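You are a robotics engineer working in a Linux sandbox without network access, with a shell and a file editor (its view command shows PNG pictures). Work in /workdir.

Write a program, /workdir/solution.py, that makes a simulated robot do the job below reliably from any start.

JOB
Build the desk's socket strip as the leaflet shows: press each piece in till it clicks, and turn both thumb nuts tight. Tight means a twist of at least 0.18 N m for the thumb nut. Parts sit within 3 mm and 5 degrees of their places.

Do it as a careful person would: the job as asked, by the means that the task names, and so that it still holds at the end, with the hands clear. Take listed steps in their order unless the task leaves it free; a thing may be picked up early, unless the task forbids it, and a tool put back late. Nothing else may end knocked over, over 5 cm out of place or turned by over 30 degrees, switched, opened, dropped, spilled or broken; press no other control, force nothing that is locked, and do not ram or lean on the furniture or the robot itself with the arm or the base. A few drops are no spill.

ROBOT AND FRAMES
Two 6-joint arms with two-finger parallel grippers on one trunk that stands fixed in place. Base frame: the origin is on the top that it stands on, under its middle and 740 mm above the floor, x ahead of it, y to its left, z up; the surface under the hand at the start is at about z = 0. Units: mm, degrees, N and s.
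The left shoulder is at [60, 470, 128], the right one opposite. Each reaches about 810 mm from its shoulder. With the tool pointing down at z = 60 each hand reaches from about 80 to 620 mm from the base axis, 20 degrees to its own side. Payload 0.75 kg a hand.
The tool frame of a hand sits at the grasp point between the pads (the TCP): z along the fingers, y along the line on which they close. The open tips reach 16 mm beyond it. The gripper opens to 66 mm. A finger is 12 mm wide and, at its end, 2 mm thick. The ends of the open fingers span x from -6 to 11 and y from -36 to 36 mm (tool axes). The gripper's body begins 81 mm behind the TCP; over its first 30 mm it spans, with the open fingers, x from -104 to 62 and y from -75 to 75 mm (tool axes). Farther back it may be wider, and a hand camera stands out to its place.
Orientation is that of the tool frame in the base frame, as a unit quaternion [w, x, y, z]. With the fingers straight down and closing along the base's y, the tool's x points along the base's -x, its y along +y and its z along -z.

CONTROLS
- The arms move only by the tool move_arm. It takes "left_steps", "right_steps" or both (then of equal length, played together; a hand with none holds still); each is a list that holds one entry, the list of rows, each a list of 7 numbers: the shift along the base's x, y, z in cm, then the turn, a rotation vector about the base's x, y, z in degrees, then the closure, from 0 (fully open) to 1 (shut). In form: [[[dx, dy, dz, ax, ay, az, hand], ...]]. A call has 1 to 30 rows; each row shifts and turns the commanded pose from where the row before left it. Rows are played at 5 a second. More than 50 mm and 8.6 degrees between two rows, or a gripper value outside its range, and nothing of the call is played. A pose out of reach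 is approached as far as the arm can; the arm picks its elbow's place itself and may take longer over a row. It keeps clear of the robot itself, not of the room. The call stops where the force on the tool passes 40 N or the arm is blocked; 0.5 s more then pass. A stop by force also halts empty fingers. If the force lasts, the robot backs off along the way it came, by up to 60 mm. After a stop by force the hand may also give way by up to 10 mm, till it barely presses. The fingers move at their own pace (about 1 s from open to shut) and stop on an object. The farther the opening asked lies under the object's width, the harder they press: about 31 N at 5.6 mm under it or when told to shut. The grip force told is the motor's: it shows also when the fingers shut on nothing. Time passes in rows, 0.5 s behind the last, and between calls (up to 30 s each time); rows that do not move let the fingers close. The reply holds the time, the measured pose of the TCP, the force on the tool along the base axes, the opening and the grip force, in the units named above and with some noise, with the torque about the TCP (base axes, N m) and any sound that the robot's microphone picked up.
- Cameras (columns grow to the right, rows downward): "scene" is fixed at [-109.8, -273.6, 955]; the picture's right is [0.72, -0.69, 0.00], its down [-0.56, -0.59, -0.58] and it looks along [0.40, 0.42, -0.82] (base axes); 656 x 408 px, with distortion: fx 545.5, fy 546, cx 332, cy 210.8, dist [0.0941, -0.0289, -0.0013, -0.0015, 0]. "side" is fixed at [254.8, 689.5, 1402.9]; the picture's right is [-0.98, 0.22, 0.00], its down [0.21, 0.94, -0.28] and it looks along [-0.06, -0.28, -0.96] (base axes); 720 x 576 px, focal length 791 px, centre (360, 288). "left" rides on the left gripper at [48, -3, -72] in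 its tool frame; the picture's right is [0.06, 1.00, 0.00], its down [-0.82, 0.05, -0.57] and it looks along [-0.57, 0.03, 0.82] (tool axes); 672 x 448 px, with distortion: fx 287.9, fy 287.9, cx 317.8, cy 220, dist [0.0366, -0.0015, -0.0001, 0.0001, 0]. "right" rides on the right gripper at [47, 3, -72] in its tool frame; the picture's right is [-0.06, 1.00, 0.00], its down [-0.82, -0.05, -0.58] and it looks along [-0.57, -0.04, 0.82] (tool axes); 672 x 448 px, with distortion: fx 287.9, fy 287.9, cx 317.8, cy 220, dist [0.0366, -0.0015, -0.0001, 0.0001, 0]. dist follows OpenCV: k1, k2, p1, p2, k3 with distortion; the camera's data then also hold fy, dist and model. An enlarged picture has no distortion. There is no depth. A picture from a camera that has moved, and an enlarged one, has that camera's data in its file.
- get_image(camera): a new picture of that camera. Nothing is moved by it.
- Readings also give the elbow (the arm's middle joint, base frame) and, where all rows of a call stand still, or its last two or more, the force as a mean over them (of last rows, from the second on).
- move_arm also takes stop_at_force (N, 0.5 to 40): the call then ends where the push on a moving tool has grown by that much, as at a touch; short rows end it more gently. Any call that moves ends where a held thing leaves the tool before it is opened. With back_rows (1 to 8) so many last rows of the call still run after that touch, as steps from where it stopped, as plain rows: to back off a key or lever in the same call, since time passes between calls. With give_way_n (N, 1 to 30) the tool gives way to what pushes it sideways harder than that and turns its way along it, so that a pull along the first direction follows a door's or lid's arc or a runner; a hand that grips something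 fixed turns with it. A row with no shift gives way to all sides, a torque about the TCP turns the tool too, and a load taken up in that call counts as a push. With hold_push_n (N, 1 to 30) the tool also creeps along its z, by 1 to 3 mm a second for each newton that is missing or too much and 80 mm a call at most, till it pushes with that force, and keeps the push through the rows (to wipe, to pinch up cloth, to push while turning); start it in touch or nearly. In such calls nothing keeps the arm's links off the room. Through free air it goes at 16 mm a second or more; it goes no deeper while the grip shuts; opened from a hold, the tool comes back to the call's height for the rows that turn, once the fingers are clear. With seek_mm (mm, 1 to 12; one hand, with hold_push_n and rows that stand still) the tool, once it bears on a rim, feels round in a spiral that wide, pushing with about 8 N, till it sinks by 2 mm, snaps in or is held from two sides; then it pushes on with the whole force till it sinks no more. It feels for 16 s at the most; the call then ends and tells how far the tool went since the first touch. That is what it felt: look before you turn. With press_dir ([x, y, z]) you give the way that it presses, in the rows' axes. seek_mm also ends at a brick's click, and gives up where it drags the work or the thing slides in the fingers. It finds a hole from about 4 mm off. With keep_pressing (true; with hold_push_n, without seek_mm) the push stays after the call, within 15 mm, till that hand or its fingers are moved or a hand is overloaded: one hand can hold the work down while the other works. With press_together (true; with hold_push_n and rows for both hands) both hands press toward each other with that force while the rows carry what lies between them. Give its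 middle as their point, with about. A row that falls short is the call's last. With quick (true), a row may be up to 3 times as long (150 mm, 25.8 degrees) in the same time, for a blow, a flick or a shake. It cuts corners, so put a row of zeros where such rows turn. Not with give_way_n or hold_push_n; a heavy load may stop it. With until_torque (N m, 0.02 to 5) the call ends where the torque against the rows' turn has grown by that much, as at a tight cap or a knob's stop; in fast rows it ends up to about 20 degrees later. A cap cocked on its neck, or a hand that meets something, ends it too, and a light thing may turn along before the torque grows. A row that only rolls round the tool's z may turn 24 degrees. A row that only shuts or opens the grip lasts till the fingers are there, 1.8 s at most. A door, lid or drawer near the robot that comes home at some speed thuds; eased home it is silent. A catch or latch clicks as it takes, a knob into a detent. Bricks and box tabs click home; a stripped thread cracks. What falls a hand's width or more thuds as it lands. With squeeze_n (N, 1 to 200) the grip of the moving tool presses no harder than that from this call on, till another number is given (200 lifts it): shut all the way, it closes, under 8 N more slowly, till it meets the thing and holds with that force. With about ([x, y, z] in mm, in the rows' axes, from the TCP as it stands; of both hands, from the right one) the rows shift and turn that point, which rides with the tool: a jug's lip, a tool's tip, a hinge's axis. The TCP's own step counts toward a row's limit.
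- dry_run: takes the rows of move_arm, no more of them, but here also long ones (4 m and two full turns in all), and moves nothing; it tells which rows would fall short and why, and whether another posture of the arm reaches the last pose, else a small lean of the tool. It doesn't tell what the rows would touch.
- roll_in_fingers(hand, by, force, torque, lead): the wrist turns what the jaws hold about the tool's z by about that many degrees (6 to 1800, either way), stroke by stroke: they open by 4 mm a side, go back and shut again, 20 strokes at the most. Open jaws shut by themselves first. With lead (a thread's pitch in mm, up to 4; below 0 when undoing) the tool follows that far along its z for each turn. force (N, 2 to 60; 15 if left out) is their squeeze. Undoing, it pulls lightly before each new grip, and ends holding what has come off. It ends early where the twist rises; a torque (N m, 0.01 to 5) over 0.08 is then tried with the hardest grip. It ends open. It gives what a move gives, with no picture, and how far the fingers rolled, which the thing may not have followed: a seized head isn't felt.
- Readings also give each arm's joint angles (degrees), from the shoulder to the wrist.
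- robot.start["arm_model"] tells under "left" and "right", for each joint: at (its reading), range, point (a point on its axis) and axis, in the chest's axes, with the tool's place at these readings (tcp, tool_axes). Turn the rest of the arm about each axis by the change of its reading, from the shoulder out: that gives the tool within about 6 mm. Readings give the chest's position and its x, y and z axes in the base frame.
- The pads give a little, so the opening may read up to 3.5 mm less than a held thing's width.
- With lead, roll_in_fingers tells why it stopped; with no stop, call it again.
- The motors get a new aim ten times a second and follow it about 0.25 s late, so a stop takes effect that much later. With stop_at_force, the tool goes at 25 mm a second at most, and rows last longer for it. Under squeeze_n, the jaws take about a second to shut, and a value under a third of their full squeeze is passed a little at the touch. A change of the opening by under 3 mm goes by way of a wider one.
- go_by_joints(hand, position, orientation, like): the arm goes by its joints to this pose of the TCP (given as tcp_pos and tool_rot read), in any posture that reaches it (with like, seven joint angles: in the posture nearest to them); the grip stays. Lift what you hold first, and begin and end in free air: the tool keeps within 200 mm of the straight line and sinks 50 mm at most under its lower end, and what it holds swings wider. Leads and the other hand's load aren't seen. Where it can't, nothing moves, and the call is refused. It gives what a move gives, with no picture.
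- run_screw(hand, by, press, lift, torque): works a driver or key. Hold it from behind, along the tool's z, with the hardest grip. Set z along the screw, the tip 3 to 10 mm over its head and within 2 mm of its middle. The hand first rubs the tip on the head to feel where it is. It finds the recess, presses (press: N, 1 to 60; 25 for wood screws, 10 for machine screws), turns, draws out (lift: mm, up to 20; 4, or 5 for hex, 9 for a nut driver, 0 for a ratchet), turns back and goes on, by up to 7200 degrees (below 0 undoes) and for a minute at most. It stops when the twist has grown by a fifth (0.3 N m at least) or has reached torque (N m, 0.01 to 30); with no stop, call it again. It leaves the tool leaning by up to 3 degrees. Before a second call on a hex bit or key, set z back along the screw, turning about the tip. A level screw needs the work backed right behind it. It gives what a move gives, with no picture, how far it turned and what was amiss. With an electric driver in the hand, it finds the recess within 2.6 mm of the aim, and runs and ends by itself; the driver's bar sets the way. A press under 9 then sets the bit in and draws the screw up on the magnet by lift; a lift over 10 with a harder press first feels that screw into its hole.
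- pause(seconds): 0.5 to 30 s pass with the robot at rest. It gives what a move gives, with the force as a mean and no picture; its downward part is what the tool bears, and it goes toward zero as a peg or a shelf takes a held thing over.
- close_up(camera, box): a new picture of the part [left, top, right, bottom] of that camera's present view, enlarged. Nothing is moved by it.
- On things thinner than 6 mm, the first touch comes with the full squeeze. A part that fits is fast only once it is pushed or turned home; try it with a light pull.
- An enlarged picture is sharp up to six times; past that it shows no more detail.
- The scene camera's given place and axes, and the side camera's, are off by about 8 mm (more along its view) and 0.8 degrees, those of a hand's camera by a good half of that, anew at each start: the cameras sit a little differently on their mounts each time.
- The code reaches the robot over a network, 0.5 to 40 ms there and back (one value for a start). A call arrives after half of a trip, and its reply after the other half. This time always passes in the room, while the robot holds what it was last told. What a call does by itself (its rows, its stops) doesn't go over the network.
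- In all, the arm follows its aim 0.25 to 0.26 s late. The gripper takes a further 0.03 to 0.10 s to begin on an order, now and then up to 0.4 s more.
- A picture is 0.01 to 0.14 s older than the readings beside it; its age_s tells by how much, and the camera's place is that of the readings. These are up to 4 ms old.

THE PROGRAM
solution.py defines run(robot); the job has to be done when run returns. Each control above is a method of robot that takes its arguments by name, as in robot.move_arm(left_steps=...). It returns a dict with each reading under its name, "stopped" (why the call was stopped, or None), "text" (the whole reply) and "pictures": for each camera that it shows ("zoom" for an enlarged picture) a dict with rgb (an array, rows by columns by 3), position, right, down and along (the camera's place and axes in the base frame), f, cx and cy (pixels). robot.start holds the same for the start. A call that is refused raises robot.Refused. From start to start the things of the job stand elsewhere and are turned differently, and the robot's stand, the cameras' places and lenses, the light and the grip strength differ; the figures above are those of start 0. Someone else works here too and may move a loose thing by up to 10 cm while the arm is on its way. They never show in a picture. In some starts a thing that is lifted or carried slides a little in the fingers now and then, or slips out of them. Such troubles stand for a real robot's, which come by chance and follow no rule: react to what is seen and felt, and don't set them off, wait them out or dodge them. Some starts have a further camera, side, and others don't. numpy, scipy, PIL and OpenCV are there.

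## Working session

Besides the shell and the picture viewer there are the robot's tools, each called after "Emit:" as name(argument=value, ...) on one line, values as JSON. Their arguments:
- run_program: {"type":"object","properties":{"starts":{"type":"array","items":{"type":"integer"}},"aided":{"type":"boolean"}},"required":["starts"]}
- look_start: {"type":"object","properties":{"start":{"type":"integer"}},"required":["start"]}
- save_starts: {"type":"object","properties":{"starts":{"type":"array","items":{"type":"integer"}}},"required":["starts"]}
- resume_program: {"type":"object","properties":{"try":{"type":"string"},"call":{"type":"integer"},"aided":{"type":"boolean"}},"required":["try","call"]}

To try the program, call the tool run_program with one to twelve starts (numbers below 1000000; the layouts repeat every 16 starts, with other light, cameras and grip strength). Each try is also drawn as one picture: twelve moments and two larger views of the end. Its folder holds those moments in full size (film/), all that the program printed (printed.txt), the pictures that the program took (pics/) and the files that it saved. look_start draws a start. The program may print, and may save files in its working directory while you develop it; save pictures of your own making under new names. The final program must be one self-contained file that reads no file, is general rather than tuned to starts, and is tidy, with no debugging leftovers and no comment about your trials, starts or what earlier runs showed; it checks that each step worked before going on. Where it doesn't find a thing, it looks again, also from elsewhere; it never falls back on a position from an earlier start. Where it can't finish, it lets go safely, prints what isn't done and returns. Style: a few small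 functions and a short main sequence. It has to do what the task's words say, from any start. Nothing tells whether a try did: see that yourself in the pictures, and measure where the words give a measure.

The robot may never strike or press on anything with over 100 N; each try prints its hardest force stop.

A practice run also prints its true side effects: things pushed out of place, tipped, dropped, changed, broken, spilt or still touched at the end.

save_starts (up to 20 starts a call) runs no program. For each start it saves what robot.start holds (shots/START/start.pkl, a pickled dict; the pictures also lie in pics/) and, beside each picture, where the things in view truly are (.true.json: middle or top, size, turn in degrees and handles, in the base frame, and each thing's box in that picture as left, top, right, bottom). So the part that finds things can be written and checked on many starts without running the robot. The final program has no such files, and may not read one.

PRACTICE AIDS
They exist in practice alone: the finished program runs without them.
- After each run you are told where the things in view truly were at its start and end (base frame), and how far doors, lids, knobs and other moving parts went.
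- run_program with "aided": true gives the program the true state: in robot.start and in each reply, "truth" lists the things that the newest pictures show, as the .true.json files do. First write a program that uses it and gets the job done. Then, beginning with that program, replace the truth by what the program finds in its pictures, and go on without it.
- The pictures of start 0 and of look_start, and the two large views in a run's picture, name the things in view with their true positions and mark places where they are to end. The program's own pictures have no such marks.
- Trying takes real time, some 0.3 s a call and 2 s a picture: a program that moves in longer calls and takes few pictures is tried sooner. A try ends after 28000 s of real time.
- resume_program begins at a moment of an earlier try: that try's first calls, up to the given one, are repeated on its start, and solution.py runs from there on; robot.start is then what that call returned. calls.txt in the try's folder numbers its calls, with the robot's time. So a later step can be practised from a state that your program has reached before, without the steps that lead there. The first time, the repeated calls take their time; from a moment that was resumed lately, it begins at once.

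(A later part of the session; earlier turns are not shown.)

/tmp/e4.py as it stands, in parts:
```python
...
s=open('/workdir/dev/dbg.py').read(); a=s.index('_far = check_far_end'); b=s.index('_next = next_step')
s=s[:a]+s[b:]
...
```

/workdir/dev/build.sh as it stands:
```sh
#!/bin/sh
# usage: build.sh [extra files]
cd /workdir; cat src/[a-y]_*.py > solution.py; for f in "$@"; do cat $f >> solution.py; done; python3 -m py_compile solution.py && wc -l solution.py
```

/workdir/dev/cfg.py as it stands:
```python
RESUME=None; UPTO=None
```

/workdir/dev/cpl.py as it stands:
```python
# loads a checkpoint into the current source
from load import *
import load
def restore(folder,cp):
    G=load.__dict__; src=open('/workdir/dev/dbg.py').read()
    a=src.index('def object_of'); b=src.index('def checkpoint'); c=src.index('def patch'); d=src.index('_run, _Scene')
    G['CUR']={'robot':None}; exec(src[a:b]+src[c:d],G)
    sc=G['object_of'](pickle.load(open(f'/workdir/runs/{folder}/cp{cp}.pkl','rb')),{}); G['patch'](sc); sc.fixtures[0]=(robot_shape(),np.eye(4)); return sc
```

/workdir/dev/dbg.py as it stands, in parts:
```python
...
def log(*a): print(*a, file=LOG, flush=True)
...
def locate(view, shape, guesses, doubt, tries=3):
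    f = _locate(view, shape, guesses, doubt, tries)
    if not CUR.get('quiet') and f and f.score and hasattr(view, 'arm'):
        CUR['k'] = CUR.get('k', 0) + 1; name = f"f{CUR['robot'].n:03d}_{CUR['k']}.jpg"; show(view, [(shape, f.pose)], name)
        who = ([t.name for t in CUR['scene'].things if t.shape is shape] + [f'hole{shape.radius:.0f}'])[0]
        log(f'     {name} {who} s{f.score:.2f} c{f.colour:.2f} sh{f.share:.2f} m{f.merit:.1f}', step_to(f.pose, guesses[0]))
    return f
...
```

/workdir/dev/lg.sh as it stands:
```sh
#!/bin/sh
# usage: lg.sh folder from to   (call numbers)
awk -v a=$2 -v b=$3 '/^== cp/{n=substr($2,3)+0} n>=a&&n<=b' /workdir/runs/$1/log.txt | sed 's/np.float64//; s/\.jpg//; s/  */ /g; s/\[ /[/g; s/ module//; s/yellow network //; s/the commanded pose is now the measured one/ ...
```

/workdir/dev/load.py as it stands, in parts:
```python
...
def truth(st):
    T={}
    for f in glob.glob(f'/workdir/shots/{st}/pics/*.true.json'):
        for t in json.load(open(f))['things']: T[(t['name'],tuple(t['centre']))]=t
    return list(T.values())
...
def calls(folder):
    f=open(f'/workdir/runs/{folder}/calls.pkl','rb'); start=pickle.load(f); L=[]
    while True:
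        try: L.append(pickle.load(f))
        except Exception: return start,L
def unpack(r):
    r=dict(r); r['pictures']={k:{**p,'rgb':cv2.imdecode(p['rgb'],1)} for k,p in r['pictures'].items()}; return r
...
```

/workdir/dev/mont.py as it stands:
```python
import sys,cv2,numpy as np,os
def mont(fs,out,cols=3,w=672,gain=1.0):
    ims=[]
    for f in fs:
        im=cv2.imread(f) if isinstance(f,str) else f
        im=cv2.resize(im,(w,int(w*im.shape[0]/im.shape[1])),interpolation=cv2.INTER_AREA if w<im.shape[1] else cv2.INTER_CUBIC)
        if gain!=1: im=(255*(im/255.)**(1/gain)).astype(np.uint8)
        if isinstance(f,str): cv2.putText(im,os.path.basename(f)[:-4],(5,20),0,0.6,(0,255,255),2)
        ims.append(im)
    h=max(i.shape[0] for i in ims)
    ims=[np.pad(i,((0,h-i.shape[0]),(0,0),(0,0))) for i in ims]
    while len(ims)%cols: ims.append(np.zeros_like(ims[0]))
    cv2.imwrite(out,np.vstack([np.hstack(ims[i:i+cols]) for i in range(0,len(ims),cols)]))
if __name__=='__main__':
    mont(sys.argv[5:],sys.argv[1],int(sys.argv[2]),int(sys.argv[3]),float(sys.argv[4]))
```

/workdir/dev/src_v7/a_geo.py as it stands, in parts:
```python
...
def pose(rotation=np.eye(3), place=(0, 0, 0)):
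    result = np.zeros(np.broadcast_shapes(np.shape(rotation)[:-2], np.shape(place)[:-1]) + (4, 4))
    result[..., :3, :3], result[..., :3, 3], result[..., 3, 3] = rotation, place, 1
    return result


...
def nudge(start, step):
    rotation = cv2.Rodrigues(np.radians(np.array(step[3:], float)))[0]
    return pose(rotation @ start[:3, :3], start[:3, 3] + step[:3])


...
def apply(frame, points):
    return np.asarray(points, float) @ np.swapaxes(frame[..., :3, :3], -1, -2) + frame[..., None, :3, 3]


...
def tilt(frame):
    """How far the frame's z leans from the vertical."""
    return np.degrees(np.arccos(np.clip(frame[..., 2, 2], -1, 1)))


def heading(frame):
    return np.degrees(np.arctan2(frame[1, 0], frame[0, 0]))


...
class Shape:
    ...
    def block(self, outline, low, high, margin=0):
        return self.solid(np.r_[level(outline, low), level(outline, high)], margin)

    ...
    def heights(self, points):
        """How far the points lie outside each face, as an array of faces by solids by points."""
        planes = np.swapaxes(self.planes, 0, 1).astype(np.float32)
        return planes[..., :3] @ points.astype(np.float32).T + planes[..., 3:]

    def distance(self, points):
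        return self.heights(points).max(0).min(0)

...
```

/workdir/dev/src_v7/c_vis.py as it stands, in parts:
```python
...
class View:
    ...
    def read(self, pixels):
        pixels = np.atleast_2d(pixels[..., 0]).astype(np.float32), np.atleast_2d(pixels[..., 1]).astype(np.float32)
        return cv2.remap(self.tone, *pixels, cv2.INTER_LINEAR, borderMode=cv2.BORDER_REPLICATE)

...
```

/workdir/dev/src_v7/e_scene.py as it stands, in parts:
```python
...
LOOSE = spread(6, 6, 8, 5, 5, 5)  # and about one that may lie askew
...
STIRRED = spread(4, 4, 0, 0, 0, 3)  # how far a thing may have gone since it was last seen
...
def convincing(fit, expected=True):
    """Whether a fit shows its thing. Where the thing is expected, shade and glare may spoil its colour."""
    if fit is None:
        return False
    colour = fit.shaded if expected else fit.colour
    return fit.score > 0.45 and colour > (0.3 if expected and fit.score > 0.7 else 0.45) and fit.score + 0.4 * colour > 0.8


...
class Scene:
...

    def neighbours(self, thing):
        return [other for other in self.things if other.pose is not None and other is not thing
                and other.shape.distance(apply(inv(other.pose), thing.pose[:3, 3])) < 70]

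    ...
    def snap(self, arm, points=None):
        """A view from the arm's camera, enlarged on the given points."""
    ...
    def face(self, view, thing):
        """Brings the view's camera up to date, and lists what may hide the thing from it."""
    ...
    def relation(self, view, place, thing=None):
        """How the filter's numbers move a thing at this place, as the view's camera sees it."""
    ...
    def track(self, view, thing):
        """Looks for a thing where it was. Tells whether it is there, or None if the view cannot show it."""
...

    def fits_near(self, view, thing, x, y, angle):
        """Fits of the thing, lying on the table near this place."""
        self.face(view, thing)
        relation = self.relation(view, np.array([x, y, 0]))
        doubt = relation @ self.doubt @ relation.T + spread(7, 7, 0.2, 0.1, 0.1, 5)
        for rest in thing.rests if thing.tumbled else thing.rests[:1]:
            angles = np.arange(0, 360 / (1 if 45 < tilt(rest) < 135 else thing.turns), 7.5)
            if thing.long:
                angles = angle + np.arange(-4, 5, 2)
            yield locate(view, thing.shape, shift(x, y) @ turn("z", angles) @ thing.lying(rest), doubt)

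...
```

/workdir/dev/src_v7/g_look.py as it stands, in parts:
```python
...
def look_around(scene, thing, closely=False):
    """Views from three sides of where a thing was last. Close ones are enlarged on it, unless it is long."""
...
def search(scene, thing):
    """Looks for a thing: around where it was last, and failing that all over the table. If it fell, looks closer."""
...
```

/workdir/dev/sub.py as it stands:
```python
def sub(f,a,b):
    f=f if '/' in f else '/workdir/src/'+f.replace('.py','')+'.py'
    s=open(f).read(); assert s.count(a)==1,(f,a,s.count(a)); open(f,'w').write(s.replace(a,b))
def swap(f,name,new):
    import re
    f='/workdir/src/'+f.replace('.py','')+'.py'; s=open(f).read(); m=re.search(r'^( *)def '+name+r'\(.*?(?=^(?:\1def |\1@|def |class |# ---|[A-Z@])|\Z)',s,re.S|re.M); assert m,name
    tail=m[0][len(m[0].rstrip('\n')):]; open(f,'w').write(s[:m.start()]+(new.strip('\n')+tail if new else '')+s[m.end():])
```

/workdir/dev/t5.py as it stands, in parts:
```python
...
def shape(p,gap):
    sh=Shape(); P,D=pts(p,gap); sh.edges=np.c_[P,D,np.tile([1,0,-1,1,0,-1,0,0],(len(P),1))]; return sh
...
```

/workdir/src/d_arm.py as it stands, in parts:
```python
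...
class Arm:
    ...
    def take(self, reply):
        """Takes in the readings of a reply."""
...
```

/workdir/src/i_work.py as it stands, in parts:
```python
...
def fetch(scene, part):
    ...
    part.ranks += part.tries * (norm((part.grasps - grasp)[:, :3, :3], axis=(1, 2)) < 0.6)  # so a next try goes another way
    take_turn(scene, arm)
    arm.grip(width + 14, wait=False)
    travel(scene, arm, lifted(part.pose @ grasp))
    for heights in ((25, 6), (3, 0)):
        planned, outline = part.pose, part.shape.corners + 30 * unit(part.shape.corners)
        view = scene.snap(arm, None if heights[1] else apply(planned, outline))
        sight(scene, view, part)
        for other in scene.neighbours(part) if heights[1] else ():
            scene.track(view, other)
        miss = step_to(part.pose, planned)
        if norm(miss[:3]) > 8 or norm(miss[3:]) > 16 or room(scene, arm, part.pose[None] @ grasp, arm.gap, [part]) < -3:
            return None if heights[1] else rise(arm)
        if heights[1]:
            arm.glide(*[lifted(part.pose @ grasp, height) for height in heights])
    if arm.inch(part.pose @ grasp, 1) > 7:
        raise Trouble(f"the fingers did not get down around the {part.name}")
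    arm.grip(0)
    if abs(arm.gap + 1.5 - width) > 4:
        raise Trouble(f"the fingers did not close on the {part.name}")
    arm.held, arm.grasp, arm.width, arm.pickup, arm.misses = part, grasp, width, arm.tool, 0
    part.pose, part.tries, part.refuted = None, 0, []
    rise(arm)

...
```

View /workdir/v/a.png

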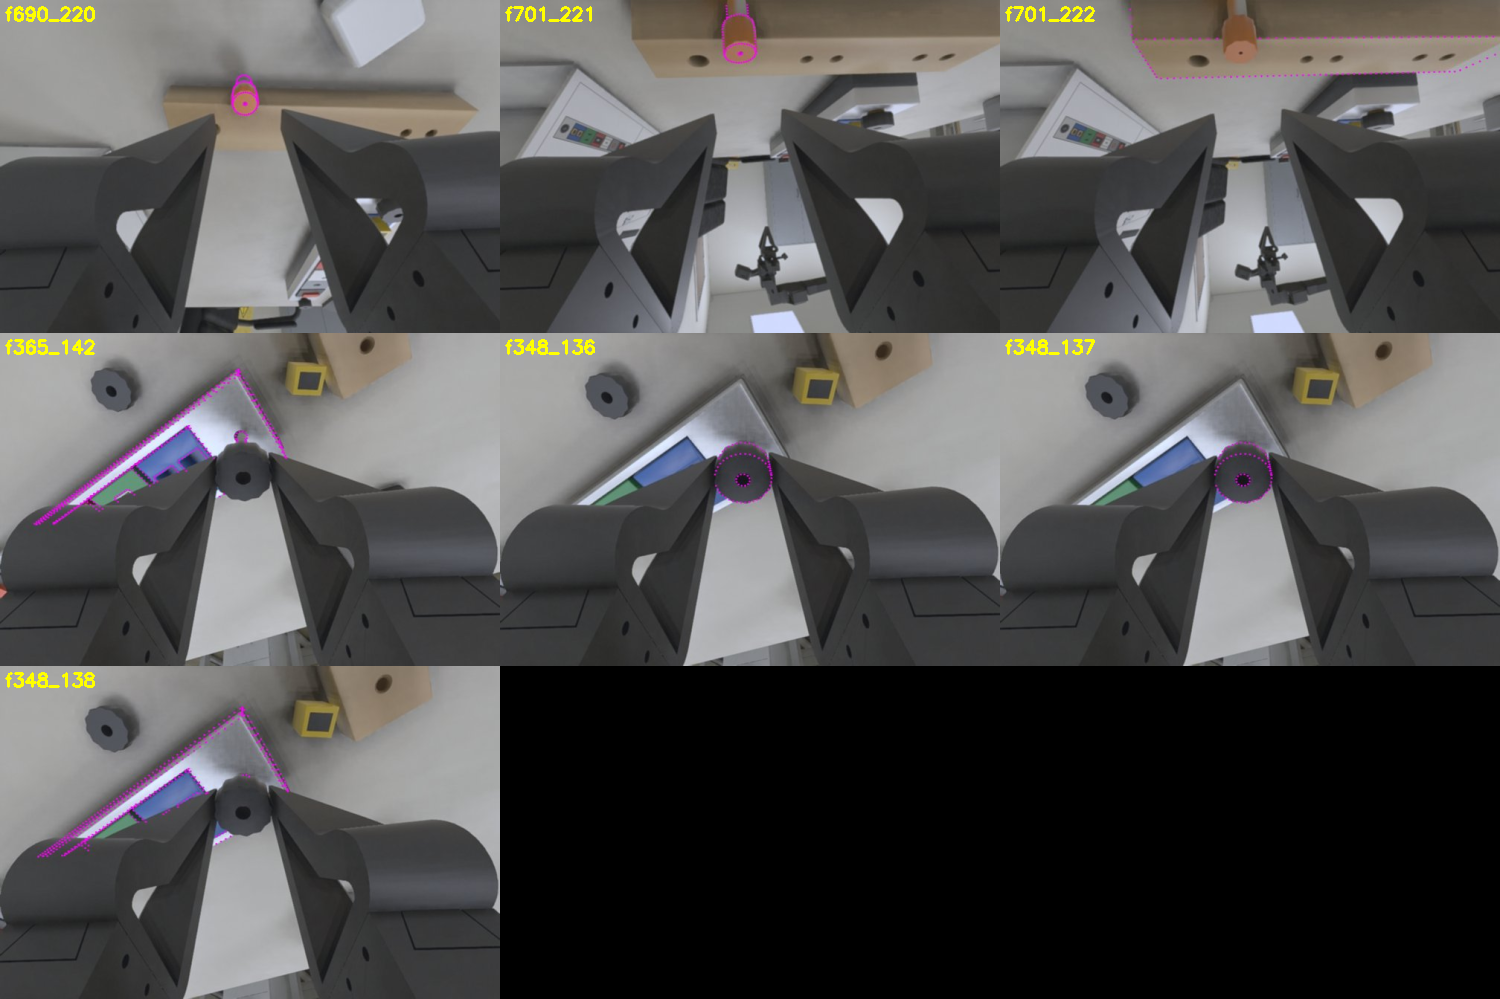

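```bash
cd /workdir; cat src/c_vis.py | sed -n 60,203p; grep -n "def locate" -B2 -A22 dev/dbg.py | head -50
```

```text
    eye = apply(inv(at), view.camera[:3, 3])[0]
    edges = shape.edges
    first, second = (((eye - edges[:, :3]) * edges[:, k:k + 3]).sum(1) > 0 for k in (6, 9))
    edges = edges[np.where(edges[:, 12] > 0, first != second, first | second)]
    outward = unit(np.cross(edges[:, 3:6], eye - edges[:, :3]))
    outward *= np.sign((outward * (edges[:, 6:9] + edges[:, 9:12])).sum(1))[:, None]
    points = edges[:, :3] + outward * edges[:, 12:]
    seen = view.sees(apply(at, points))
    share = seen.sum() / max(len(seen), 1)
    seen[seen] = ~shape.hides(points[seen], eye)
    return points[seen], edges[seen, 3:6], share


def skin_seen(view, shape, at, squarely=False):
    """The pixels and colours of the visible skin, if so asked without what is seen at a glancing angle."""
    eye, points = apply(inv(at), view.camera[:3, 3])[0], shape.skin[:, :3]
    seen = view.sees(apply(at, points))
    if squarely:
        seen &= shape.distance(points) - shape.distance(points + unit(points - eye)) > 0.2
    seen[seen] = ~shape.hides(points[seen], eye)
    return view.project(apply(at, points[seen])), shape.skin[seen, 3].astype(int)


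def edge_normals(view, points, directions, at):
    pixels = view.project(apply(at, points))
    along = unit(view.project(apply(at, points + 0.1 * directions)) - pixels)
    return pixels, np.c_[-along[:, 1], along[:, 0]]


def edge_maps(tone):
    """For eight directions across an edge, how much each pixel stands out as lying on such an edge."""
    dx, dy = cv2.Sobel(tone, -1, 1, 0, scale=1 / 8), cv2.Sobel(tone, -1, 0, 1, scale=1 / 8)
    xx, xy, yy = (np.einsum("ijk,ijk->ij", a, b) for a, b in ((dx, dx), (dx, dy), (dy, dy)))
    total = xx + yy + 1e-9
    strength = total / (total + 0.035 ** 2)
    maps = []
    for angle in np.arange(8) * np.pi / 8:
        c, s = np.float32([np.cos(angle), np.sin(angle)])
        edge = strength * ((c * c * xx + 2 * c * s * xy + s * s * yy) / total) ** 4
        maps.append(cv2.GaussianBlur(edge, (0, 0), 0.8) - 0.7 * cv2.GaussianBlur(edge, (0, 0), 3.5))
    return maps


def sweep(view, shape, guesses, doubt, cell):
    """Slides each guess across the picture. Gives (merit, guess, best place for it), best first."""
    drawn = [(at, *edges_seen(view, shape, at)[:2]) for at in guesses]
    drawn = [(at, points, *edge_normals(view, points, ways, at)) for at, points, ways in drawn if len(points) > 9]
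    if not drawn:
        return []
    middle = apply(drawn[0][0], drawn[0][1].mean(0))
    scale = min(1.0, view.pixel(middle)[0] / cell)
    motion = view.motion(middle, drawn[0][0])[0]
    reach = int(np.clip(2.5 * scale * np.linalg.eigvalsh(motion @ doubt @ motion.T)[-1] ** 0.5, 3, 45))
    tone = cv2.resize(view.tone, None, fx=scale, fy=scale, interpolation=cv2.INTER_AREA)
    tone = cv2.copyMakeBorder(tone, *[reach + 8] * 4, cv2.BORDER_REPLICATE)
    covered = np.concatenate([item[2] for item in drawn]) * scale
    corner, end = covered.min(0).astype(int), covered.max(0).astype(int) + 2 * reach + 17
    tone = tone[corner[1]:end[1], corner[0]:end[0]]
    used = np.unique(shape.skin[:, 3]).astype(int)
    maps = np.array(edge_maps(tone) + [likeness(tone, list(COLOURS)[index]) for index in used])
    windows = np.lib.stride_tricks.sliding_window_view(maps, (2 * reach + 1,) * 2, (1, 2))

    def total(pixels, layers, most):
        every = len(pixels) // most + 1
        spots = np.rint((pixels[::every] + 0.5) * scale + 7.5 - corner).astype(int)
        spots = spots.clip(0, np.array(windows.shape[2:0:-1]) - 1)
        return windows[layers[::every], spots[:, 1], spots[:, 0]].sum(0) / max(len(spots), 1)

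    results = []
    for at, points, pixels, normals in drawn:
        merit = total(pixels, np.rint(np.arctan2(normals[:, 1], normals[:, 0]) * 8 / np.pi).astype(int) % 8, 250)
        spots, colours = skin_seen(view, shape, at)
        merit = merit * (len(points) / len(drawn[0][1])) ** 0.5 + 0.2 * total(spots, 8 + used.searchsorted(colours), 40)
        anchor, moved = points.mean(0), at
        aim = view.project(apply(at, anchor))[0] + (np.array(cv2.minMaxLoc(merit)[3]) - reach) / scale
        for _ in range(2):
            motion = view.motion(apply(moved, anchor), moved)[0]
            miss = aim - view.project(apply(moved, anchor))[0]
            moved = nudge(moved, doubt @ motion.T @ np.linalg.solve(motion @ doubt @ motion.T, miss))
        results.append((merit.max(), at, moved))
    return sorted(results, key=lambda result: -result[0])


def crossings(view, pixels, normals, reach):
    """Sharp steps of tone across each edge point: how far off they lie, and how clear they are."""
    across = pixels[:, None] + np.arange(-reach - 5, reach + 6)[:, None] * normals[:, None]
    along = normals[:, None, ::-1] * [1.5, -1.5]
    profile = view.read(across) + view.read(across + along) + view.read(across - along)
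    slope = norm(profile[:, 2:] - profile[:, :-2], axis=2) / 6
    before, peak, after = slope[:, 3:-5], slope[:, 4:-4], slope[:, 5:-3]
    sharp = np.maximum(peak - 0.8 * np.minimum(slope[:, :-8], slope[:, 8:]), 0)
    offsets = np.arange(-reach, reach + 1) + 0.5 * (before - after) / np.minimum(before - 2 * peak + after, -1e-9)
    return offsets, np.where((peak >= before) & (peak > after), sharp / (sharp + 0.015), 0) ** 2


class Fit:
    """A shape drawn onto the edges of a picture, starting at `start`, for a prior (guess, doubt)."""

    def __init__(self, view, shape, guess, doubt, start, cell):
        self.guess, self.doubt, self.pose = guess, doubt, start
        self.score, self.colour, self.shaded, self.merit = 0, 0, 0, -np.inf
        for coarseness in (1, 0.7, 0.45, 0.3, 0.15, 0, 0):
            if coarseness in (1, 0.3):
                points, directions, self.share = edges_seen(view, shape, self.pose)
            if len(points) < 10:
                return
            pixels, normals = edge_normals(view, points, directions, self.pose)
            pixel = view.pixel(apply(self.pose, points))
            width = np.maximum(0.8, np.maximum(0.32, 1.3 * coarseness * np.maximum(cell, pixel)) / pixel)
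            offsets, clear = crossings(view, pixels, normals, min(30, int(2.5 * width.max()) + 1))
            motion = np.einsum("ni,nij->nj", normals, view.motion(apply(self.pose, points), self.pose))
            step, strain = np.zeros(6), inv(doubt) @ step_to(self.pose, guess)
            for _ in range(3):
                votes = clear * np.exp(-0.5 * ((offsets - (motion @ step)[:, None]) / width[:, None]) ** 2)
                pull = motion / ((votes.sum(1) + 0.1) * width ** 2 * (1 + len(points) / 100))[:, None]
                self.weight = pull.T @ (motion * votes.sum(1)[:, None])
                step = np.linalg.solve(self.weight + inv(doubt), pull.T @ (votes * offsets).sum(1) - strain)
            self.pose = nudge(self.pose, step)
        spots, colours = skin_seen(view, shape, self.pose, squarely=True)
        tones = view.read(spots)[0] if len(spots) else np.zeros((1, 3))
        suits = np.concatenate([likeness(tones[colours == k], list(COLOURS)[k]) for k in set(colours)] or [[1]])
        self.colour, self.shaded, self.light = suits.mean(), (suits ** 0.2).mean(), np.percentile(tones[:, 0], 80)
        rays = unit(points - apply(inv(self.pose), view.camera[:3, 3]))
        lengths = np.minimum(norm(np.cross(directions, rays), axis=1) / 0.7, 1)  # edges seen end on count for little
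        self.score = np.average(np.minimum(1.4 * votes.max(1), 1), weights=lengths)
        step = step_to(self.pose, guess)
        surprise = np.log1p(step @ inv(doubt) @ step / 10) * (3 if shape.repeats else 1)
        self.size = lengths.sum() ** 0.5
        self.merit = (self.score + 0.4 * self.colour - 0.65) * self.size - surprise


def locate(view, shape, guesses, doubt, tries=3):
    """The best fit of a shape near any of the guesses, or None if the view shows none of them."""
    cell = min(3.0, shape.radius / 22)
    starts = []
    for _, guess, moved in sweep(view, shape, guesses, doubt, cell):
        if len(starts) < tries and all(abs(apply(moved, shape.corners) - apply(other, shape.corners)).max() > 3 * cell
                                       for _, other in starts):
            starts.append((guess, moved))
    fits = [Fit(view, shape, guess, doubt, moved, cell) for guess, moved in starts]
    best = max(fits, key=lambda fit: fit.merit, default=None)
    if best and shape.repeats and doubt[0, 0] + doubt[1, 1] > 100:
        fits += [Fit(view, shape, best.guess, doubt, best.pose @ shift(x), cell) for x in (-shape.repeats, shape.repeats)]
    return max(fits, key=lambda fit: fit.merit, default=None)
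50-    cv2.imwrite(name, im, [cv2.IMWRITE_JPEG_QUALITY, 85])
51-_locate = locate
52:def locate(view, shape, guesses, doubt, tries=3):
53-    f = _locate(view, shape, guesses, doubt, tries)
54-    if not CUR.get('quiet') and f and f.score and hasattr(view, 'arm'):
55-        CUR['k'] = CUR.get('k', 0) + 1; name = f"f{CUR['robot'].n:03d}_{CUR['k']}.jpg"; show(view, [(shape, f.pose)], name)
56-        who = ([t.name for t in CUR['scene'].things if t.shape is shape] + [f'hole{shape.radius:.0f}'])[0]
57-        log(f'     {name} {who} s{f.score:.2f} c{f.colour:.2f} sh{f.share:.2f} m{f.merit:.1f}', step_to(f.pose, guesses[0]))
58-    return f
59-def where(t): return f'{t.name} ' + ('?' if t.pose is None else f'{t.pose[:3, 3]} yaw {np.degrees(np.arctan2(t.pose[1, 0], t.pose[0, 0])):.0f} tilt {tilt(t.pose):.0f}') + ' MISSING' * bool(t.missing)
60-_find = Scene.find
61-def find(self, thing, views, *a):
62-    CUR['quiet'] = 1; r = _find(self, thing, views, *a); CUR['quiet'] = 0; log('  find', where(thing)); return r
63-Scene.find = find
64-_study = Scene.study
65-def study(self, thing, views):
66-    CUR['quiet'] = 1; r = _study(self, thing, views); CUR['quiet'] = 0; log('  study', r, where(thing), round(thing.merit, 1))
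67-    for k, view in enumerate(views): self.face(view, thing); show(view, [(thing.shape, thing.pose)], f"s{CUR['robot'].n:03d}_{k}.jpg")
68-    return r
69-Scene.study = study
70-def trace(name, after=None):
71-    inner = globals()[name]
72-    def outer(scene, *a):
73-        log(f" {name} #{CUR['robot'].n} t={CUR['robot'].t}", *[x.side if isinstance(x, Arm) else where(x) for x in a if isinstance(x, (Arm, Thing))])
74-        try: r = inner(scene, *a)
```

```bash
cd /workdir; cat > dev/t72.py <<'E'
import re,glob,sys,numpy as np
L=[]
for f in sorted(sum((glob.glob(f'/workdir/runs/{b}_*/log.txt') for b in sys.argv[1:]),[])):
    part=''
    for line in open(f):
        if line.startswith('== cp'): part=' '.join(line.split()[3:])
        m=re.search(r'(f\d+_\d+)\S* trough s([\d.]+) c([\d.]+) sh([\d.]+) m(\S+) \[(.*)\]',line)
        if m: L.append((round(float(m[2])+.4*float(m[3]),2),f.split('/')[3],m[1],part[:12],m[2],m[3],m[4],m[5],' '.join(m[6].split())))
print(len(L),np.percentile([l[0] for l in L],[0.5,1,2,5,10,50]))
for l in sorted(L)[:24]: print(*l)
E
python3 dev/t72.py 022 026 033 035 038
```

```text
2666 [0.85325 0.91    0.94    0.99    1.03    1.14   ]
0.67 026_start53 f470_166 thumb nut 0.41 0.64 0.32 -0.1 2.2 0.3 0.3 0. -0.2 1.
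0.7 026_start53 f816_281 white charge 0.40 0.74 0.37 -0.3 1.1 -0.5 1. -0.2 0.5 2.4
0.75 038_start100 f365_142 thumb nut 0.53 0.55 0.36 1.6 2.1 0.2 1.9 0.1 0.4 -0.5
0.78 026_start51 f317_115 thumb nut 0.55 0.58 0.28 1.5 0.3 -0.3 -0. -0.1 -0.5 -0.
0.78 038_start100 f348_138 thumb nut 0.50 0.71 0.29 2.4 1.3 0.3 0.1 -0. -0. -0.5
0.82 026_start51 f299_106 thumb nut 0.57 0.62 0.43 2.2 2.5 1.8 5.7 0.7 0.4 0.5
0.82 026_start62 f095_28 grey fuse mo 0.53 0.72 0.33 1.8 0.1 0.3 -0.2 -0.3 0. 0.1
0.82 038_start100 f333_132 thumb nut 0.58 0.59 0.34 2.5 1. 1.9 4.5 0.4 0.2 0.2
0.83 026_start53 f468_164 thumb nut 0.57 0.65 0.37 3.2 1.6 -0.3 2. -0.4 0.6 -0.5
0.83 035_start78 f293_94 face frame 0.56 0.67 0.24 1.2 -2.1 1.8 0.7 0.1 -0.2 -0.9
0.84 035_start85 f805_298 black charge 0.60 0.59 0.16 2.0 -1.8 1. -0.4 0.2 0.4 0.5
0.85 026_start51 f301_109 thumb nut 0.58 0.67 0.37 3.7 0.2 0.1 0.2 -0.1 -0.4 0.
0.85 026_start51 f309_112 thumb nut 0.59 0.66 0.31 3.7 0.4 0.1 0.2 -0. -0.1 0.
0.85 035_start85 f803_296 black charge 0.60 0.63 0.09 0.7 -4.6 0.7 1.4 0.4 0.8 1.
0.86 026_start63 f297_105 face frame 0.56 0.75 0.53 2.9 -1.6 0.1 2.6 0. 0.1 0.5
0.86 038_start104 f251_87 face frame 0.59 0.68 0.37 2.8 -1.3 0.5 0.9 0.2 0. 0.1
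0.89 026_start59 f997_312 black charge 0.68 0.52 0.26 3.5 0.3 -0.2 0.3 -0. -0.8 -0.1
0.89 035_start93 f1108_378 black charge 0.59 0.75 0.16 3.2 0.7 0.8 -0.2 0.3 -0.7 0.
0.89 038_start97 f762_269 white charge 0.57 0.81 0.27 4.0 0.8 -2.4 0.9 -0.1 0.1 0.2
0.89 038_start97 f824_297 black charge 0.64 0.63 0.24 4.0 0.4 -0.5 -0. -0.6 -0. -0.4
0.9 026_start52 f588_194 yellow netwo 0.62 0.69 0.36 3.4 0.7 2.7 2.3 0.2 -0.1 -0.2
0.9 033_start73 f884_306 black charge 0.59 0.78 0.13 2.3 -0.9 1.2 1.4 0. 0.2 -0.1
0.9 035_start93 f956_335 black charge 0.59 0.77 0.24 2.9 -0.1 0.4 1.2 0.1 0.8 0.1
0.9 038_start100 f730_246 yellow netwo 0.56 0.86 0.27 3.5 -0. 2.4 -0.1 -0.8 0. -0.1
```

```bash
cd /workdir/dev; ../dev/lg.sh 033_start72 679 800 120 | grep -E "==|!!|find|study|width" | head -20; grep -l "" ../runs/*start{8,24,40,56,88}/log.txt 2>/dev/null; cat > rp.py <<'E'
from cpl import *
class Replay:
    Refused=KeyError
    def __init__(s,L,n): s.L,s.n=L,n
    def close_up(s,**k):
        while s.L[s.n][0]!='close_up': s.n+=1
        s.n+=1; return unpack(s.L[s.n-1][2])
def view_at(sc,L,n):
    """the view of call n (1-based)"""
    side=L[n-1][1]['camera']; arm=sc.arms[side=='right']; arm.robot=Replay(L,n-1)
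    k=n-2
    while side+'_tcp_pos' not in L[k][2]: k-=1
    arm.take({**L[k][2],'heard':None}); return sc.snap(arm)
def fs(f): return 'None' if not f else f's{f.score:.2f} c{f.colour:.2f} m{f.merit:.1f} {f.pose[:3,3]} tilt {tilt(f.pose):.0f}'
E
cat > t73.py <<'E'
from rp import *
for folder,cp,n in (('038_start104',687,690),('038_start104',699,701),('033_start72',679,682)):
    st,L=calls(folder); sc=restore(folder,cp); p=[p for p in sc.parts if not p.fitted][0]
    v=view_at(sc,L,n); sc.face(v,p); r=sc.relation(v,p.pose[:3,3],p); d=r@sc.doubt@r.T+STIRRED
    print(folder,n,np.diag(d)**.5,'block',sc.block.pose[:3,3],heading(sc.block))
    for dd in (d,d+LOOSE): print('  ',fs(locate(v,p.shape,[p.pose],dd)))
E
python3 t73.py; python3 -c "
from load import *
print([ (t['name'],t['centre'],t['tilt']) for t in truth(8) if 'fuse c' in t['name'] or 'block' in t['name']])"
```

```text
== cp679 cpu=33 orange fuse carrier
== cp682 cpu=36 orange fuse carrier
 -> [('right', 'width', (16.0), 'gap', 13.9, 'lean', 20)]
== cp692 cpu=39 orange fuse carrier
== cp700 cpu=42 orange fuse carrier
 -> [('left', 'width', (16.0), 'gap', 14.6, 'lean', 1)]
== cp710 cpu=43 orange fuse carrier
== cp741 cpu=44 orange fuse carrier
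== cp742 cpu=44 white charger
 -> [('right', 'width', (37.0), 'gap', 35.8, 'lean', 1)]
== cp752 cpu=45 white charger
== cp760 cpu=46 white charger
 -> [('left', 'width', (37.0), 'gap', 35.8, 'lean', 39)]
== cp769 cpu=47 white charger
== cp787 cpu=48 white charger
== cp800 cpu=48 black charger
 -> [('left', 'width', (37.0), 'gap', 35.8, 'lean', 39)]
../runs/009_start8/log.txt
../runs/016_start8/log.txt
../runs/021_start24/log.txt
../runs/024_start24/log.txt
[('orange fuse carrier', [418.0, -156.0, 23.0], 8)]Traceback (most recent call last):
  File "/workdir/dev/t73.py", line 5, in <module>
    print(folder,n,np.diag(d)**.5,'block',sc.block.pose[:3,3],heading(sc.block))
                                                              ~~~~~~~^^^^^^^^^^
  File "/workdir/src/a_geo.py", line 63, in heading
    return np.degrees(np.arctan2(frame[1, 0], frame[0, 0]))
                                 ~~~~~^^^^^^
TypeError: 'Thing' object is not subscriptable
```

```bash
cd /workdir/dev; sed -i 's/heading(sc.block)/heading(sc.block.pose)/' t73.py; python3 t73.py; for r in 016_start8 021_start24 024_start24; do echo $r; grep -E '!!' ../runs/$r/log.txt | cut -c1-100 | head -5; done
```

```text
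038_start104 690 [4.75 4.79 1.16 0.48 0.51 4.39] block [ 368.93 -133.46   12.08] -179.67038550777602
   s0.45 c0.90 m0.5 [ 422.67 -156.96   19.22] tilt 1
   s0.76 c0.89 m4.0 [ 422.99 -159.79   25.76] tilt 6
038_start104 701 [4.37 4.36 1.48 0.54 0.54 3.69] block [ 368.21 -133.23   12.03] -179.79324488721497
   s0.64 c1.00 m2.9 [ 422.   -158.35   19.47] tilt 1
   s0.83 c1.00 m5.2 [ 421.94 -158.25   20.06] tilt 7
016_start8
!! #557 Trouble('the white charger was not found')
!! #584 Trouble('the white charger was not found')
!! #612 Trouble('the white charger was not found')
!! #641 Trouble('the white charger was not found')
!! #668 Trouble('the white charger was not found')
021_start24
!! #733 Trouble('neither hand can get at the orange fuse carrier')
!! #735 Trouble('neither hand can get at the orange fuse carrier')
!! #736 Trouble('neither hand can get at the orange fuse carrier')
!! #737 Trouble('neither hand can get at the orange fuse carrier')
!! #738 Trouble('neither hand can get at the orange fuse carrier')
024_start24
!! #640 Trouble('the orange fuse carrier is not where it was')
!! #652 Trouble('the orange fuse carrier is not where it was')
!! #685 Trouble('the orange fuse carrier was not found')Traceback (most recent call last):
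  File "/workdir/dev/t73.py", line 3, in <module>
    st,L=calls(folder); sc=restore(folder,cp); p=[p for p in sc.parts if not p.fitted][0]
         ~~~~~^^^^^^^^
  File "/workdir/dev/load.py", line 23, in calls
    f=open(f'/workdir/runs/{folder}/calls.pkl','rb'); start=pickle.load(f); L=[]
FileNotFoundError: [Errno 2] No such file or directory: '/workdir/runs/033_start72/calls.pkl'
```

```bash
cd /workdir/dev; cat > t74.py <<'E'
from rp import *
import re
for folder in sys.argv[1:]:
    st,L=calls(folder); txt=open(f'../runs/{folder}/log.txt').read(); G=[]
    for m in re.finditer(r'== cp(\d+)[^\n]*\n fetch #[^\n]*\n\s*f(\d+)_',txt):
        cp,n=int(m[1]),int(m[2]); sc=restore(folder,cp); p=[p for p in sc.parts if not p.fitted][0]
        if p.long or p.pose is None: continue
        v=view_at(sc,L,n); sc.face(v,p); r=sc.relation(v,p.pose[:3,3],p); d=r@sc.doubt@r.T+STIRRED
        gs=[nudge(p.pose,[0,0,0,0,0,a]) for a in (0,-8,8)]
        a,b=(locate(v,p.shape,gs,dd) for dd in (d,d+LOOSE))
        if a and b:
            G.append(b.merit-a.merit)
            if G[-1]>0.8: print(folder,n,p.name[:14],fs(a),'|',fs(b),flush=True)
    print(folder,len(G),np.median(G).round(1))
E
python3 t74.py 038_start{94,96,97,98,99,100,103,104} > /tmp/a.txt & python3 t74.py 035_start{78,80,81,83,84,85,90,91} > /tmp/b.txt; wait; cat /tmp/a.txt /tmp/b.txt | sed 's/  */ /g'
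```

```text
038_start94 485 thumb nut s0.06 c0.01 m-5.6 [ 532.28 -120.42 8.58] tilt 0 | s0.11 c0.30 m-4.3 [524.11 -91.72 17. ] tilt 5
038_start94 782 orange fuse ca s0.79 c1.00 m3.8 [634.64 -75.9 17.39] tilt 1 | s0.95 c1.00 m4.8 [634.34 -75.64 20.92] tilt 6
038_start94 842 white charger s0.84 c0.90 m4.3 [158.14 27.18 16.65] tilt 91 | s0.86 c0.90 m5.8 [158.01 27.24 16.91] tilt 91
038_start94 954 black charger s0.69 c1.00 m3.6 [139.77 -97.39 12.75] tilt 90 | s0.78 c1.00 m5.4 [139.52 -97.5 14.33] tilt 92
038_start94 957 black charger s0.86 c1.00 m5.1 [140.25 -98.56 15.11] tilt 92 | s0.90 c1.00 m6.6 [140.14 -98.72 15.19] tilt 93
038_start94 24 0.4
038_start96 681 orange fuse ca s0.70 c1.00 m3.4 [378.6 11.02 14.8 ] tilt 1 | s0.83 c1.00 m4.7 [378.61 11.59 15.4 ] tilt 5
038_start96 723 white charger s0.79 c1.00 m5.0 [ 439.71 -152.33 12.23] tilt 90 | s0.85 c1.00 m6.0 [ 439.9 -152.19 12.64] tilt 94
038_start96 743 white charger s0.67 c1.00 m3.8 [ 116.59 -113.97 13.44] tilt 90 | s0.75 c1.00 m5.1 [ 115.98 -114.12 11.79] tilt 85
038_start96 779 black charger s0.86 c0.99 m5.5 [ 253.71 -139.14 10.85] tilt 92 | s0.90 c0.99 m6.6 [ 254.07 -139.32 10.78] tilt 93
038_start96 17 0.4
038_start97 105 white socket m s0.83 c0.94 m5.4 [240.03 384.86 21.39] tilt 0 | s0.84 c0.94 m6.2 [240.01 384.89 21.55] tilt 0
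038_start97 682 yellow network s0.64 c0.65 m2.1 [ 108.98 -189.62 15.16] tilt 1 | s0.70 c0.79 m3.4 [ 102.24 -188.23 -3.68] tilt 8
038_start97 717 orange fuse ca s0.54 c0.99 m2.2 [93.46 78.24 14.39] tilt 0 | s0.85 c1.00 m4.1 [93.98 78.25 18.98] tilt 12
038_start97 747 white charger s0.82 c0.71 m4.3 [ 445.59 -250.46 10.92] tilt 91 | s0.87 c0.72 m5.2 [ 445.53 -250.67 11.01] tilt 92
038_start97 16 0.4
038_start98 562 yellow network s0.81 c0.60 m3.3 [ 94.12 -11.8 13.19] tilt 1 | s0.82 c0.60 m4.2 [ 94.18 -11.9 12.79] tilt 1
038_start98 637 orange fuse ca s0.62 c0.93 m2.9 [231.3 9.61 14.34] tilt 0 | s0.77 c1.00 m4.1 [229.55 9.01 13.57] tilt 6
038_start98 696 white charger s0.73 c1.00 m4.6 [356.39 579.14 12.09] tilt 90 | s0.79 c1.00 m5.6 [356.38 579.36 11.13] tilt 87
038_start98 728 black charger s0.88 c0.95 m5.9 [535.09 12.16 7.7 ] tilt 91 | s0.91 c0.96 m6.9 [535.17 12.43 7.6 ] tilt 92
038_start98 16 0.4
038_start99 667 black charger s0.59 c1.00 m2.4 [ 435.79 -160.4 5.99] tilt 89 | s0.86 c1.00 m5.6 [ 437. -160.65 2.97] tilt 92
038_start99 688 black charger s0.88 c0.89 m5.4 [ 114.36 -159.67 10.74] tilt 91 | s0.91 c0.89 m6.2 [ 114.17 -159.97 10.71] tilt 93
038_start99 18 0.2
038_start100 539 thumb nut s0.06 c0.03 m-5.6 [283.6 64.01 7.87] tilt 0 | s0.19 c0.18 m-3.9 [276.88 64.1 6.22] tilt 3
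038_start100 19 0.3
038_start103 739 white charger s0.81 c0.63 m3.5 [113.4 -84.1 13.89] tilt 90 | s0.81 c0.65 m4.4 [113.35 -84.07 14.06] tilt 89
038_start103 17 0.3
038_start104 104 white socket m s0.65 c0.94 m3.9 [622.09 407.67 17.76] tilt 1 | s0.77 c0.94 m5.4 [621.03 408.04 18.29] tilt 2
038_start104 690 orange fuse ca s0.45 c0.89 m0.4 [ 422.76 -156.99 19.26] tilt 1 | s0.73 c0.89 m3.7 [ 423.43 -160.08 25.97] tilt 5
038_start104 701 orange fuse ca s0.63 c1.00 m2.9 [ 421.94 -158.48 19.59] tilt 1 | s0.81 c1.00 m5.0 [ 421.99 -158.08 19.99] tilt 8
038_start104 958 black charger s0.83 c1.00 m5.5 [ 123.14 -244.09 6.25] tilt 91 | s0.92 c1.00 m7.1 [ 123.03 -244.12 6.53] tilt 94
038_start104 17 0.6
035_start78 133 white socket m s0.91 c0.96 m5.7 [582.96 435.58 13.1 ] tilt 0 | s0.92 c0.96 m7.1 [582.94 435.26 12.9 ] tilt 1
035_start78 817 orange fuse ca s0.68 c0.98 m3.4 [179.75 188.62 16.04] tilt 0 | s0.80 c1.00 m4.3 [180.26 187.49 16.68] tilt 7
035_start78 860 white charger s0.74 c1.00 m3.6 [160.02 25.08 16.85] tilt 90 | s0.81 c1.00 m5.7 [159.97 25.08 17.26] tilt 89
035_start78 20 0.5
035_start80 640 yellow network s0.47 c0.74 m0.4 [218.58 81.37 18.1 ] tilt 1 | s0.56 c0.65 m1.3 [220.86 81.03 26.4 ] tilt 5
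035_start80 757 white charger s0.83 c1.00 m5.2 [ 440.94 -153.03 12.62] tilt 91 | s0.94 c1.00 m6.7 [ 441.02 -152.94 12.93] tilt 93
035_start80 808 black charger s0.82 c1.00 m5.8 [ 253.83 -140.25 10.76] tilt 91 | s0.87 c1.00 m6.6 [ 253.72 -140.28 11.1 ] tilt 93
035_start80 18 0.4
035_start81 677 orange fuse ca s0.70 c0.95 m3.7 [92.85 82.25 14.75] tilt 0 | s0.81 c1.00 m4.5 [92.64 80.96 14.71] tilt 6
035_start81 704 white charger s0.79 c0.62 m3.7 [ 446.6 -248.57 11.48] tilt 91 | s0.84 c0.63 m4.5 [ 446.64 -248.77 11.65] tilt 93
035_start81 779 black charger s0.89 c0.59 m4.6 [222.87 -8.89 9.37] tilt 91 | s0.93 c0.58 m5.5 [222.84 -9.23 9.28] tilt 93
035_start81 16 0.3
035_start83 639 white charger s0.83 c0.85 m4.6 [ 130.92 -184.95 14.54] tilt 90 | s0.84 c0.86 m5.5 [ 130.86 -185.01 14.74] tilt 89
035_start83 16 0.3
035_start84 588 yellow network s0.72 c0.72 m3.0 [240.83 -48. 14.94] tilt 0 | s0.74 c0.70 m3.9 [240.37 -47.83 15.93] tilt 2
035_start84 725 white charger s0.02 c0.01 m-7.0 [ 119.29 -196.85 12.28] tilt 90 | s0.14 c0.00 m-5.6 [ 135.39 -175.87 33.98] tilt 92
035_start84 737 white charger s0.46 c1.00 m1.6 [ 198.29 -166.17 12.3 ] tilt 90 | s0.53 c1.00 m2.7 [ 198.33 -166.07 12.29] tilt 88
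035_start84 20 0.3
035_start85 41 black switch m s0.76 c0.80 m4.7 [223.2 363.53 17.5 ] tilt 1 | s0.81 c0.80 m5.8 [223.14 363.5 17.66] tilt 2
035_start85 182 green charging s0.81 c0.90 m5.5 [472.04 -1.68 14.37] tilt 1 | s0.83 c0.91 m6.4 [472.11 -1.71 14.3 ] tilt 2
035_start85 634 yellow network s0.90 c0.83 m6.1 [467.12 -67.64 10.22] tilt 0 | s0.95 c0.86 m7.4 [467.11 -67.65 10.12] tilt 1
035_start85 684 orange fuse ca s0.61 c0.93 m2.9 [497.48 176.57 15.2 ] tilt 0 | s0.80 c1.00 m4.0 [496.48 176.1 18.02] tilt 11
035_start85 744 black charger s0.01 c0.00 m-6.2 [384.69 192.66 9.14] tilt 90 | s0.26 c0.00 m-4.8 [373.5 180.94 33.33] tilt 97
035_start85 784 black charger s0.85 c1.00 m5.9 [ 628.41 -197.18 11.14] tilt 91 | s0.92 c1.00 m7.0 [ 628.18 -197.05 11.11] tilt 92
035_start85 19 0.5
035_start90 621 yellow network s0.50 c0.84 m0.8 [ 513.98 -128.49 5.5 ] tilt 1 | s0.70 c0.76 m3.0 [ 516.27 -127.38 -3.31] tilt 13
035_start90 640 yellow network s0.81 c0.84 m4.3 [330.23 35.52 12.3 ] tilt 1 | s0.84 c0.87 m5.2 [330.39 35.4 11.82] tilt 1
035_start90 23 0.4
035_start91 617 yellow network s0.94 c0.83 m5.6 [476.43 -83.59 11.24] tilt 1 | s0.94 c0.83 m6.7 [476.78 -83.49 10.52] tilt 1
035_start91 728 white charger s0.80 c1.00 m5.2 [477.21 175.55 11.51] tilt 91 | s0.86 c0.99 m6.1 [477.21 175.65 11.8 ] tilt 93
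035_start91 744 white charger s0.71 c1.00 m4.1 [387.07 526.28 11.98] tilt 90 | s0.78 c1.00 m5.5 [387.59 526.66 13.64] tilt 90
035_start91 20 0.3
```

```bash
cd /workdir/dev; grep -n "look_around" src_v*/g_look.py src_v*/h_*.py 2>/dev/null | cut -c1-170; cd ..; for s in 038_start94 038_start100 038_start103 035_start84 035_start85 035_start91; do echo $s; grep -A3 '^ search' runs/$s/log.txt | grep -E 'search|find|study' | sed 's/  */ /g' | cut -c1-110; done
```

```text
src_v4/g_look.py:48:def look_around(scene, thing, height, size=None):
src_v4/g_look.py:63:    views = [] if last is None else look_around(scene, thing, 255)
src_v4/g_look.py:69:    if thing.tumbled and not thing.long and not scene.study(thing, look_around(scene, thing, 150, 90)):
src_v5/g_look.py:48:def look_around(scene, thing, height, size=None):
src_v5/g_look.py:63:    views = [] if last is None else look_around(scene, thing, 255)
src_v5/g_look.py:69:    if thing.tumbled and not thing.long and not scene.study(thing, look_around(scene, thing, 150, 90)):
src_v5pre/g_look.py:48:def look_around(scene, thing, height, size=None):
src_v5pre/g_look.py:63:    views = [] if last is None else look_around(scene, thing, 255)
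src_v5pre/g_look.py:69:    if thing.tumbled and not thing.long and not scene.study(thing, look_around(scene, thing, 150, 90)):
src_v6/g_look.py:48:def look_around(scene, thing, closely=False):
src_v6/g_look.py:66:    views = [] if last is None else look_around(scene, thing, 255)
src_v6/g_look.py:72:    if thing.tumbled and not scene.study(thing, look_around(scene, thing, closely=True)):
src_v7/g_look.py:48:def look_around(scene, thing, closely=False):
src_v7/g_look.py:66:    views = [] if last is None else look_around(scene, thing, 255)
src_v7/g_look.py:72:    if thing.tumbled and not scene.study(thing, look_around(scene, thing, closely=True)):
038_start94
 search #2 t=0 block ? MISSING
 find block [356.5 -71.6 12. ] yaw 1 tilt 0
 find trough [327.8 140.1 13.9] yaw 92 tilt 0
 find face frame [394.9 176.6 8. ] yaw 90 tilt 0
 search #487 t=694.3 thumb nut [ 541.4 -107.2 8. ] yaw 1 tilt 0 MISSING
 find thumb nut [499.1 -76.3 8. ] yaw 1 tilt 0
 search #891 t=1369.9 black charger [ 519.5 -219.7 20. ] yaw -53 tilt 92 MISSING
 find black charger [ 518.2 -236.3 9.5] yaw -66 tilt 90
 study True black charger [ 518.4 -238.2 9.5] yaw -66 tilt 90 14.0
 search #921 t=1452.1 black charger [ 371.2 -113. 44. ] yaw 14 tilt 93 MISSING
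 find black charger [ 416.7 -150. 9.5] yaw 136 tilt 90
 study True black charger [ 408.3 -149.9 9.5] yaw 137 tilt 90 13.9
038_start100
 search #2 t=0 block ? MISSING
 find block [314.5 -81.8 12. ] yaw 0 tilt 0
 find trough [230.2 168.3 14. ] yaw 90 tilt 0
 find face frame [354.4 170.7 8.1] yaw 90 tilt 0
 search #110 t=194.3 white socket module [416.2 510. 20. ] yaw 156 tilt 0 MISSING
 find white socket module [414.3 507.2 17.1] yaw 156 tilt 0
 study True white socket module [415.2 506.6 18.2] yaw 156 tilt 0 18.2
 search #351 t=535.6 trough [232.5 168.6 14.2] yaw -89 tilt 0 MISSING
 find trough [231.7 169.7 14.2] yaw -89 tilt 0
 search #367 t=576.4 trough [231.7 169.7 14.2] yaw -89 tilt 0 MISSING
 find trough [232.8 169.6 14.3] yaw -89 tilt 0
 search #541 t=842.5 thumb nut [298.8 62. 8. ] yaw 3 tilt 0 MISSING
 find thumb nut [327.5 -10.6 8. ] yaw 14 tilt 0
038_start103
 search #2 t=0 block ? MISSING
 find block [374.4 -40.4 12. ] yaw 1 tilt 0
 find trough [318.3 238.5 14. ] yaw 92 tilt 0
 find face frame [453.4 237.9 8. ] yaw 98 tilt 0
 search #431 t=634.5 thumb nut [ 91.6 122.2 8. ] yaw 22 tilt 0 MISSING
 find thumb nut [59.2 60.9 8. ] yaw -2 tilt 0
035_start84
 search #2 t=0 block ? MISSING
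 find block [313.4 -85.3 12. ] yaw 0 tilt 0
 find trough [230.3 167.2 14. ] yaw 90 tilt 0
 find face frame [354.3 168.9 8.1] yaw 90 tilt 0
 search #46 t=104.1 black switch module [257.3 332.1 44. ] yaw 99 tilt 0 MISSING
 find black switch module [271.6 452.9 15.3] yaw 121 tilt 1
 study True black switch module [274.1 446.8 17. ] yaw 121 tilt 0 24.1
 search #727 t=1092.0 white charger [ 120. -181.6 9.5] yaw -150 tilt 90 MISSING
 find white charger [ 197.6 -168.5 9.6] yaw -59 tilt 90
035_start85
 search #2 t=0 block ? MISSING
 find block [ 369.9 -131.9 12. ] yaw 1 tilt 0
 find trough [208.8 19.1 14. ] yaw 94 tilt 0
 find face frame [387.6 74.7 8. ] yaw 92 tilt 0
 search #237 t=368.9 blue network module [497.7 369.8 16.9] yaw 132 tilt 0 MISSING
 find blue network module [504. 454.6 16.9] yaw 134 tilt 0
 search #746 t=1136.2 black charger [379.1 195.7 9.5] yaw 93 tilt 90 MISSING
 find black charger [379.1 195.7 9.5] yaw 93 tilt 90 MISSING
 find black charger [ 636.7 -207.1 9.5] yaw -36 tilt 90
035_start91
 search #2 t=0 block ? MISSING
 find block [365. -38.4 12. ] yaw -0 tilt 0
 find trough [274.7 180.8 13.9] yaw 90 tilt 0
 find face frame [398.7 215.7 8. ] yaw 89 tilt 0
 search #754 t=1149.2 white charger [373. 487.8 16. ] yaw 173 tilt 82 MISSING
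 find white charger [423. 489.8 18.9] yaw -25 tilt 91
 study True white charger [423.3 489.3 17.7] yaw 91 tilt 90 12.5
 search #782 t=1222.7 white charger [418.7 449.6 16. ] yaw -171 tilt 90 MISSING
 find white charger [399.4 545.2 25.5] yaw 81 tilt 179
 study True white charger [400. 540.1 25.5] yaw 80 tilt 180 16.5
```

```bash
cd /workdir/dev; python3 - <<'E'
from sub import *
sub('g_look','''    views = [] if last is None else look_around(scene, thing, 255)
''','''    views = [] if last is None else look_around(scene, thing)
    for view in views:
        scene.track_neighbours(view, thing)
''')
swap('e_scene','neighbours','')
sub('e_scene','''    def fits_near(self''','''    def track_neighbours(self, view, thing):
        for other in self.things:
            if other is not thing and other.pose is not None and other.shape.distance(apply(inv(other.pose), thing.pose[:3, 3])) < 70:
                self.track(view, other)

    def fits_near(self''')
sub('i_work','''        for other in scene.neighbours(part) if heights[1] else ():
            scene.track(view, other)
''','''        if heights[1]:
            scene.track_neighbours(view, part)
''')
sub('e_scene','''    return fit.score > 0.45 and colour > (0.3 if expected and fit.score > 0.7 else 0.45) and fit.score + 0.4 * colour > 0.8
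''','''    together = fit.score + 0.4 * colour > 0.8 or expected and fit.merit > 1.2
    return together and fit.score > 0.45 and colour > (0.3 if expected and fit.score > 0.7 else 0.45)
''')
E
grep -n "neighbours" ../src/* dbg.py; sed -n '/def perch/,/def put/p' ../src/e_scene.py; cd ..; dev/build.sh dev/dbg.py dev/cfg.py
```

```text
../src/e_scene.py:177:    def track_neighbours(self, view, thing):
../src/g_look.py:68:        scene.track_neighbours(view, thing)
../src/i_work.py:38:            scene.track_neighbours(view, part)
../src/i_work.py:226:    """While a click is owing, pushes on the part, and once that is down on its neighbours, which may have sprung out."""
    def perch(self, thing, x, y):
        """About where the middle of a thing is that fell at this place."""
        column = np.array([x, y, 0]) + np.outer(range(0, 100, 4), UP)
        return column[(np.minimum(self.spare_room(thing, column), column[:, 2]) > min(thing.shape.radius / 2, 18)).argmax()]

    def put(self, thing, at, doubt=FLAT):
1856 solution.py
```

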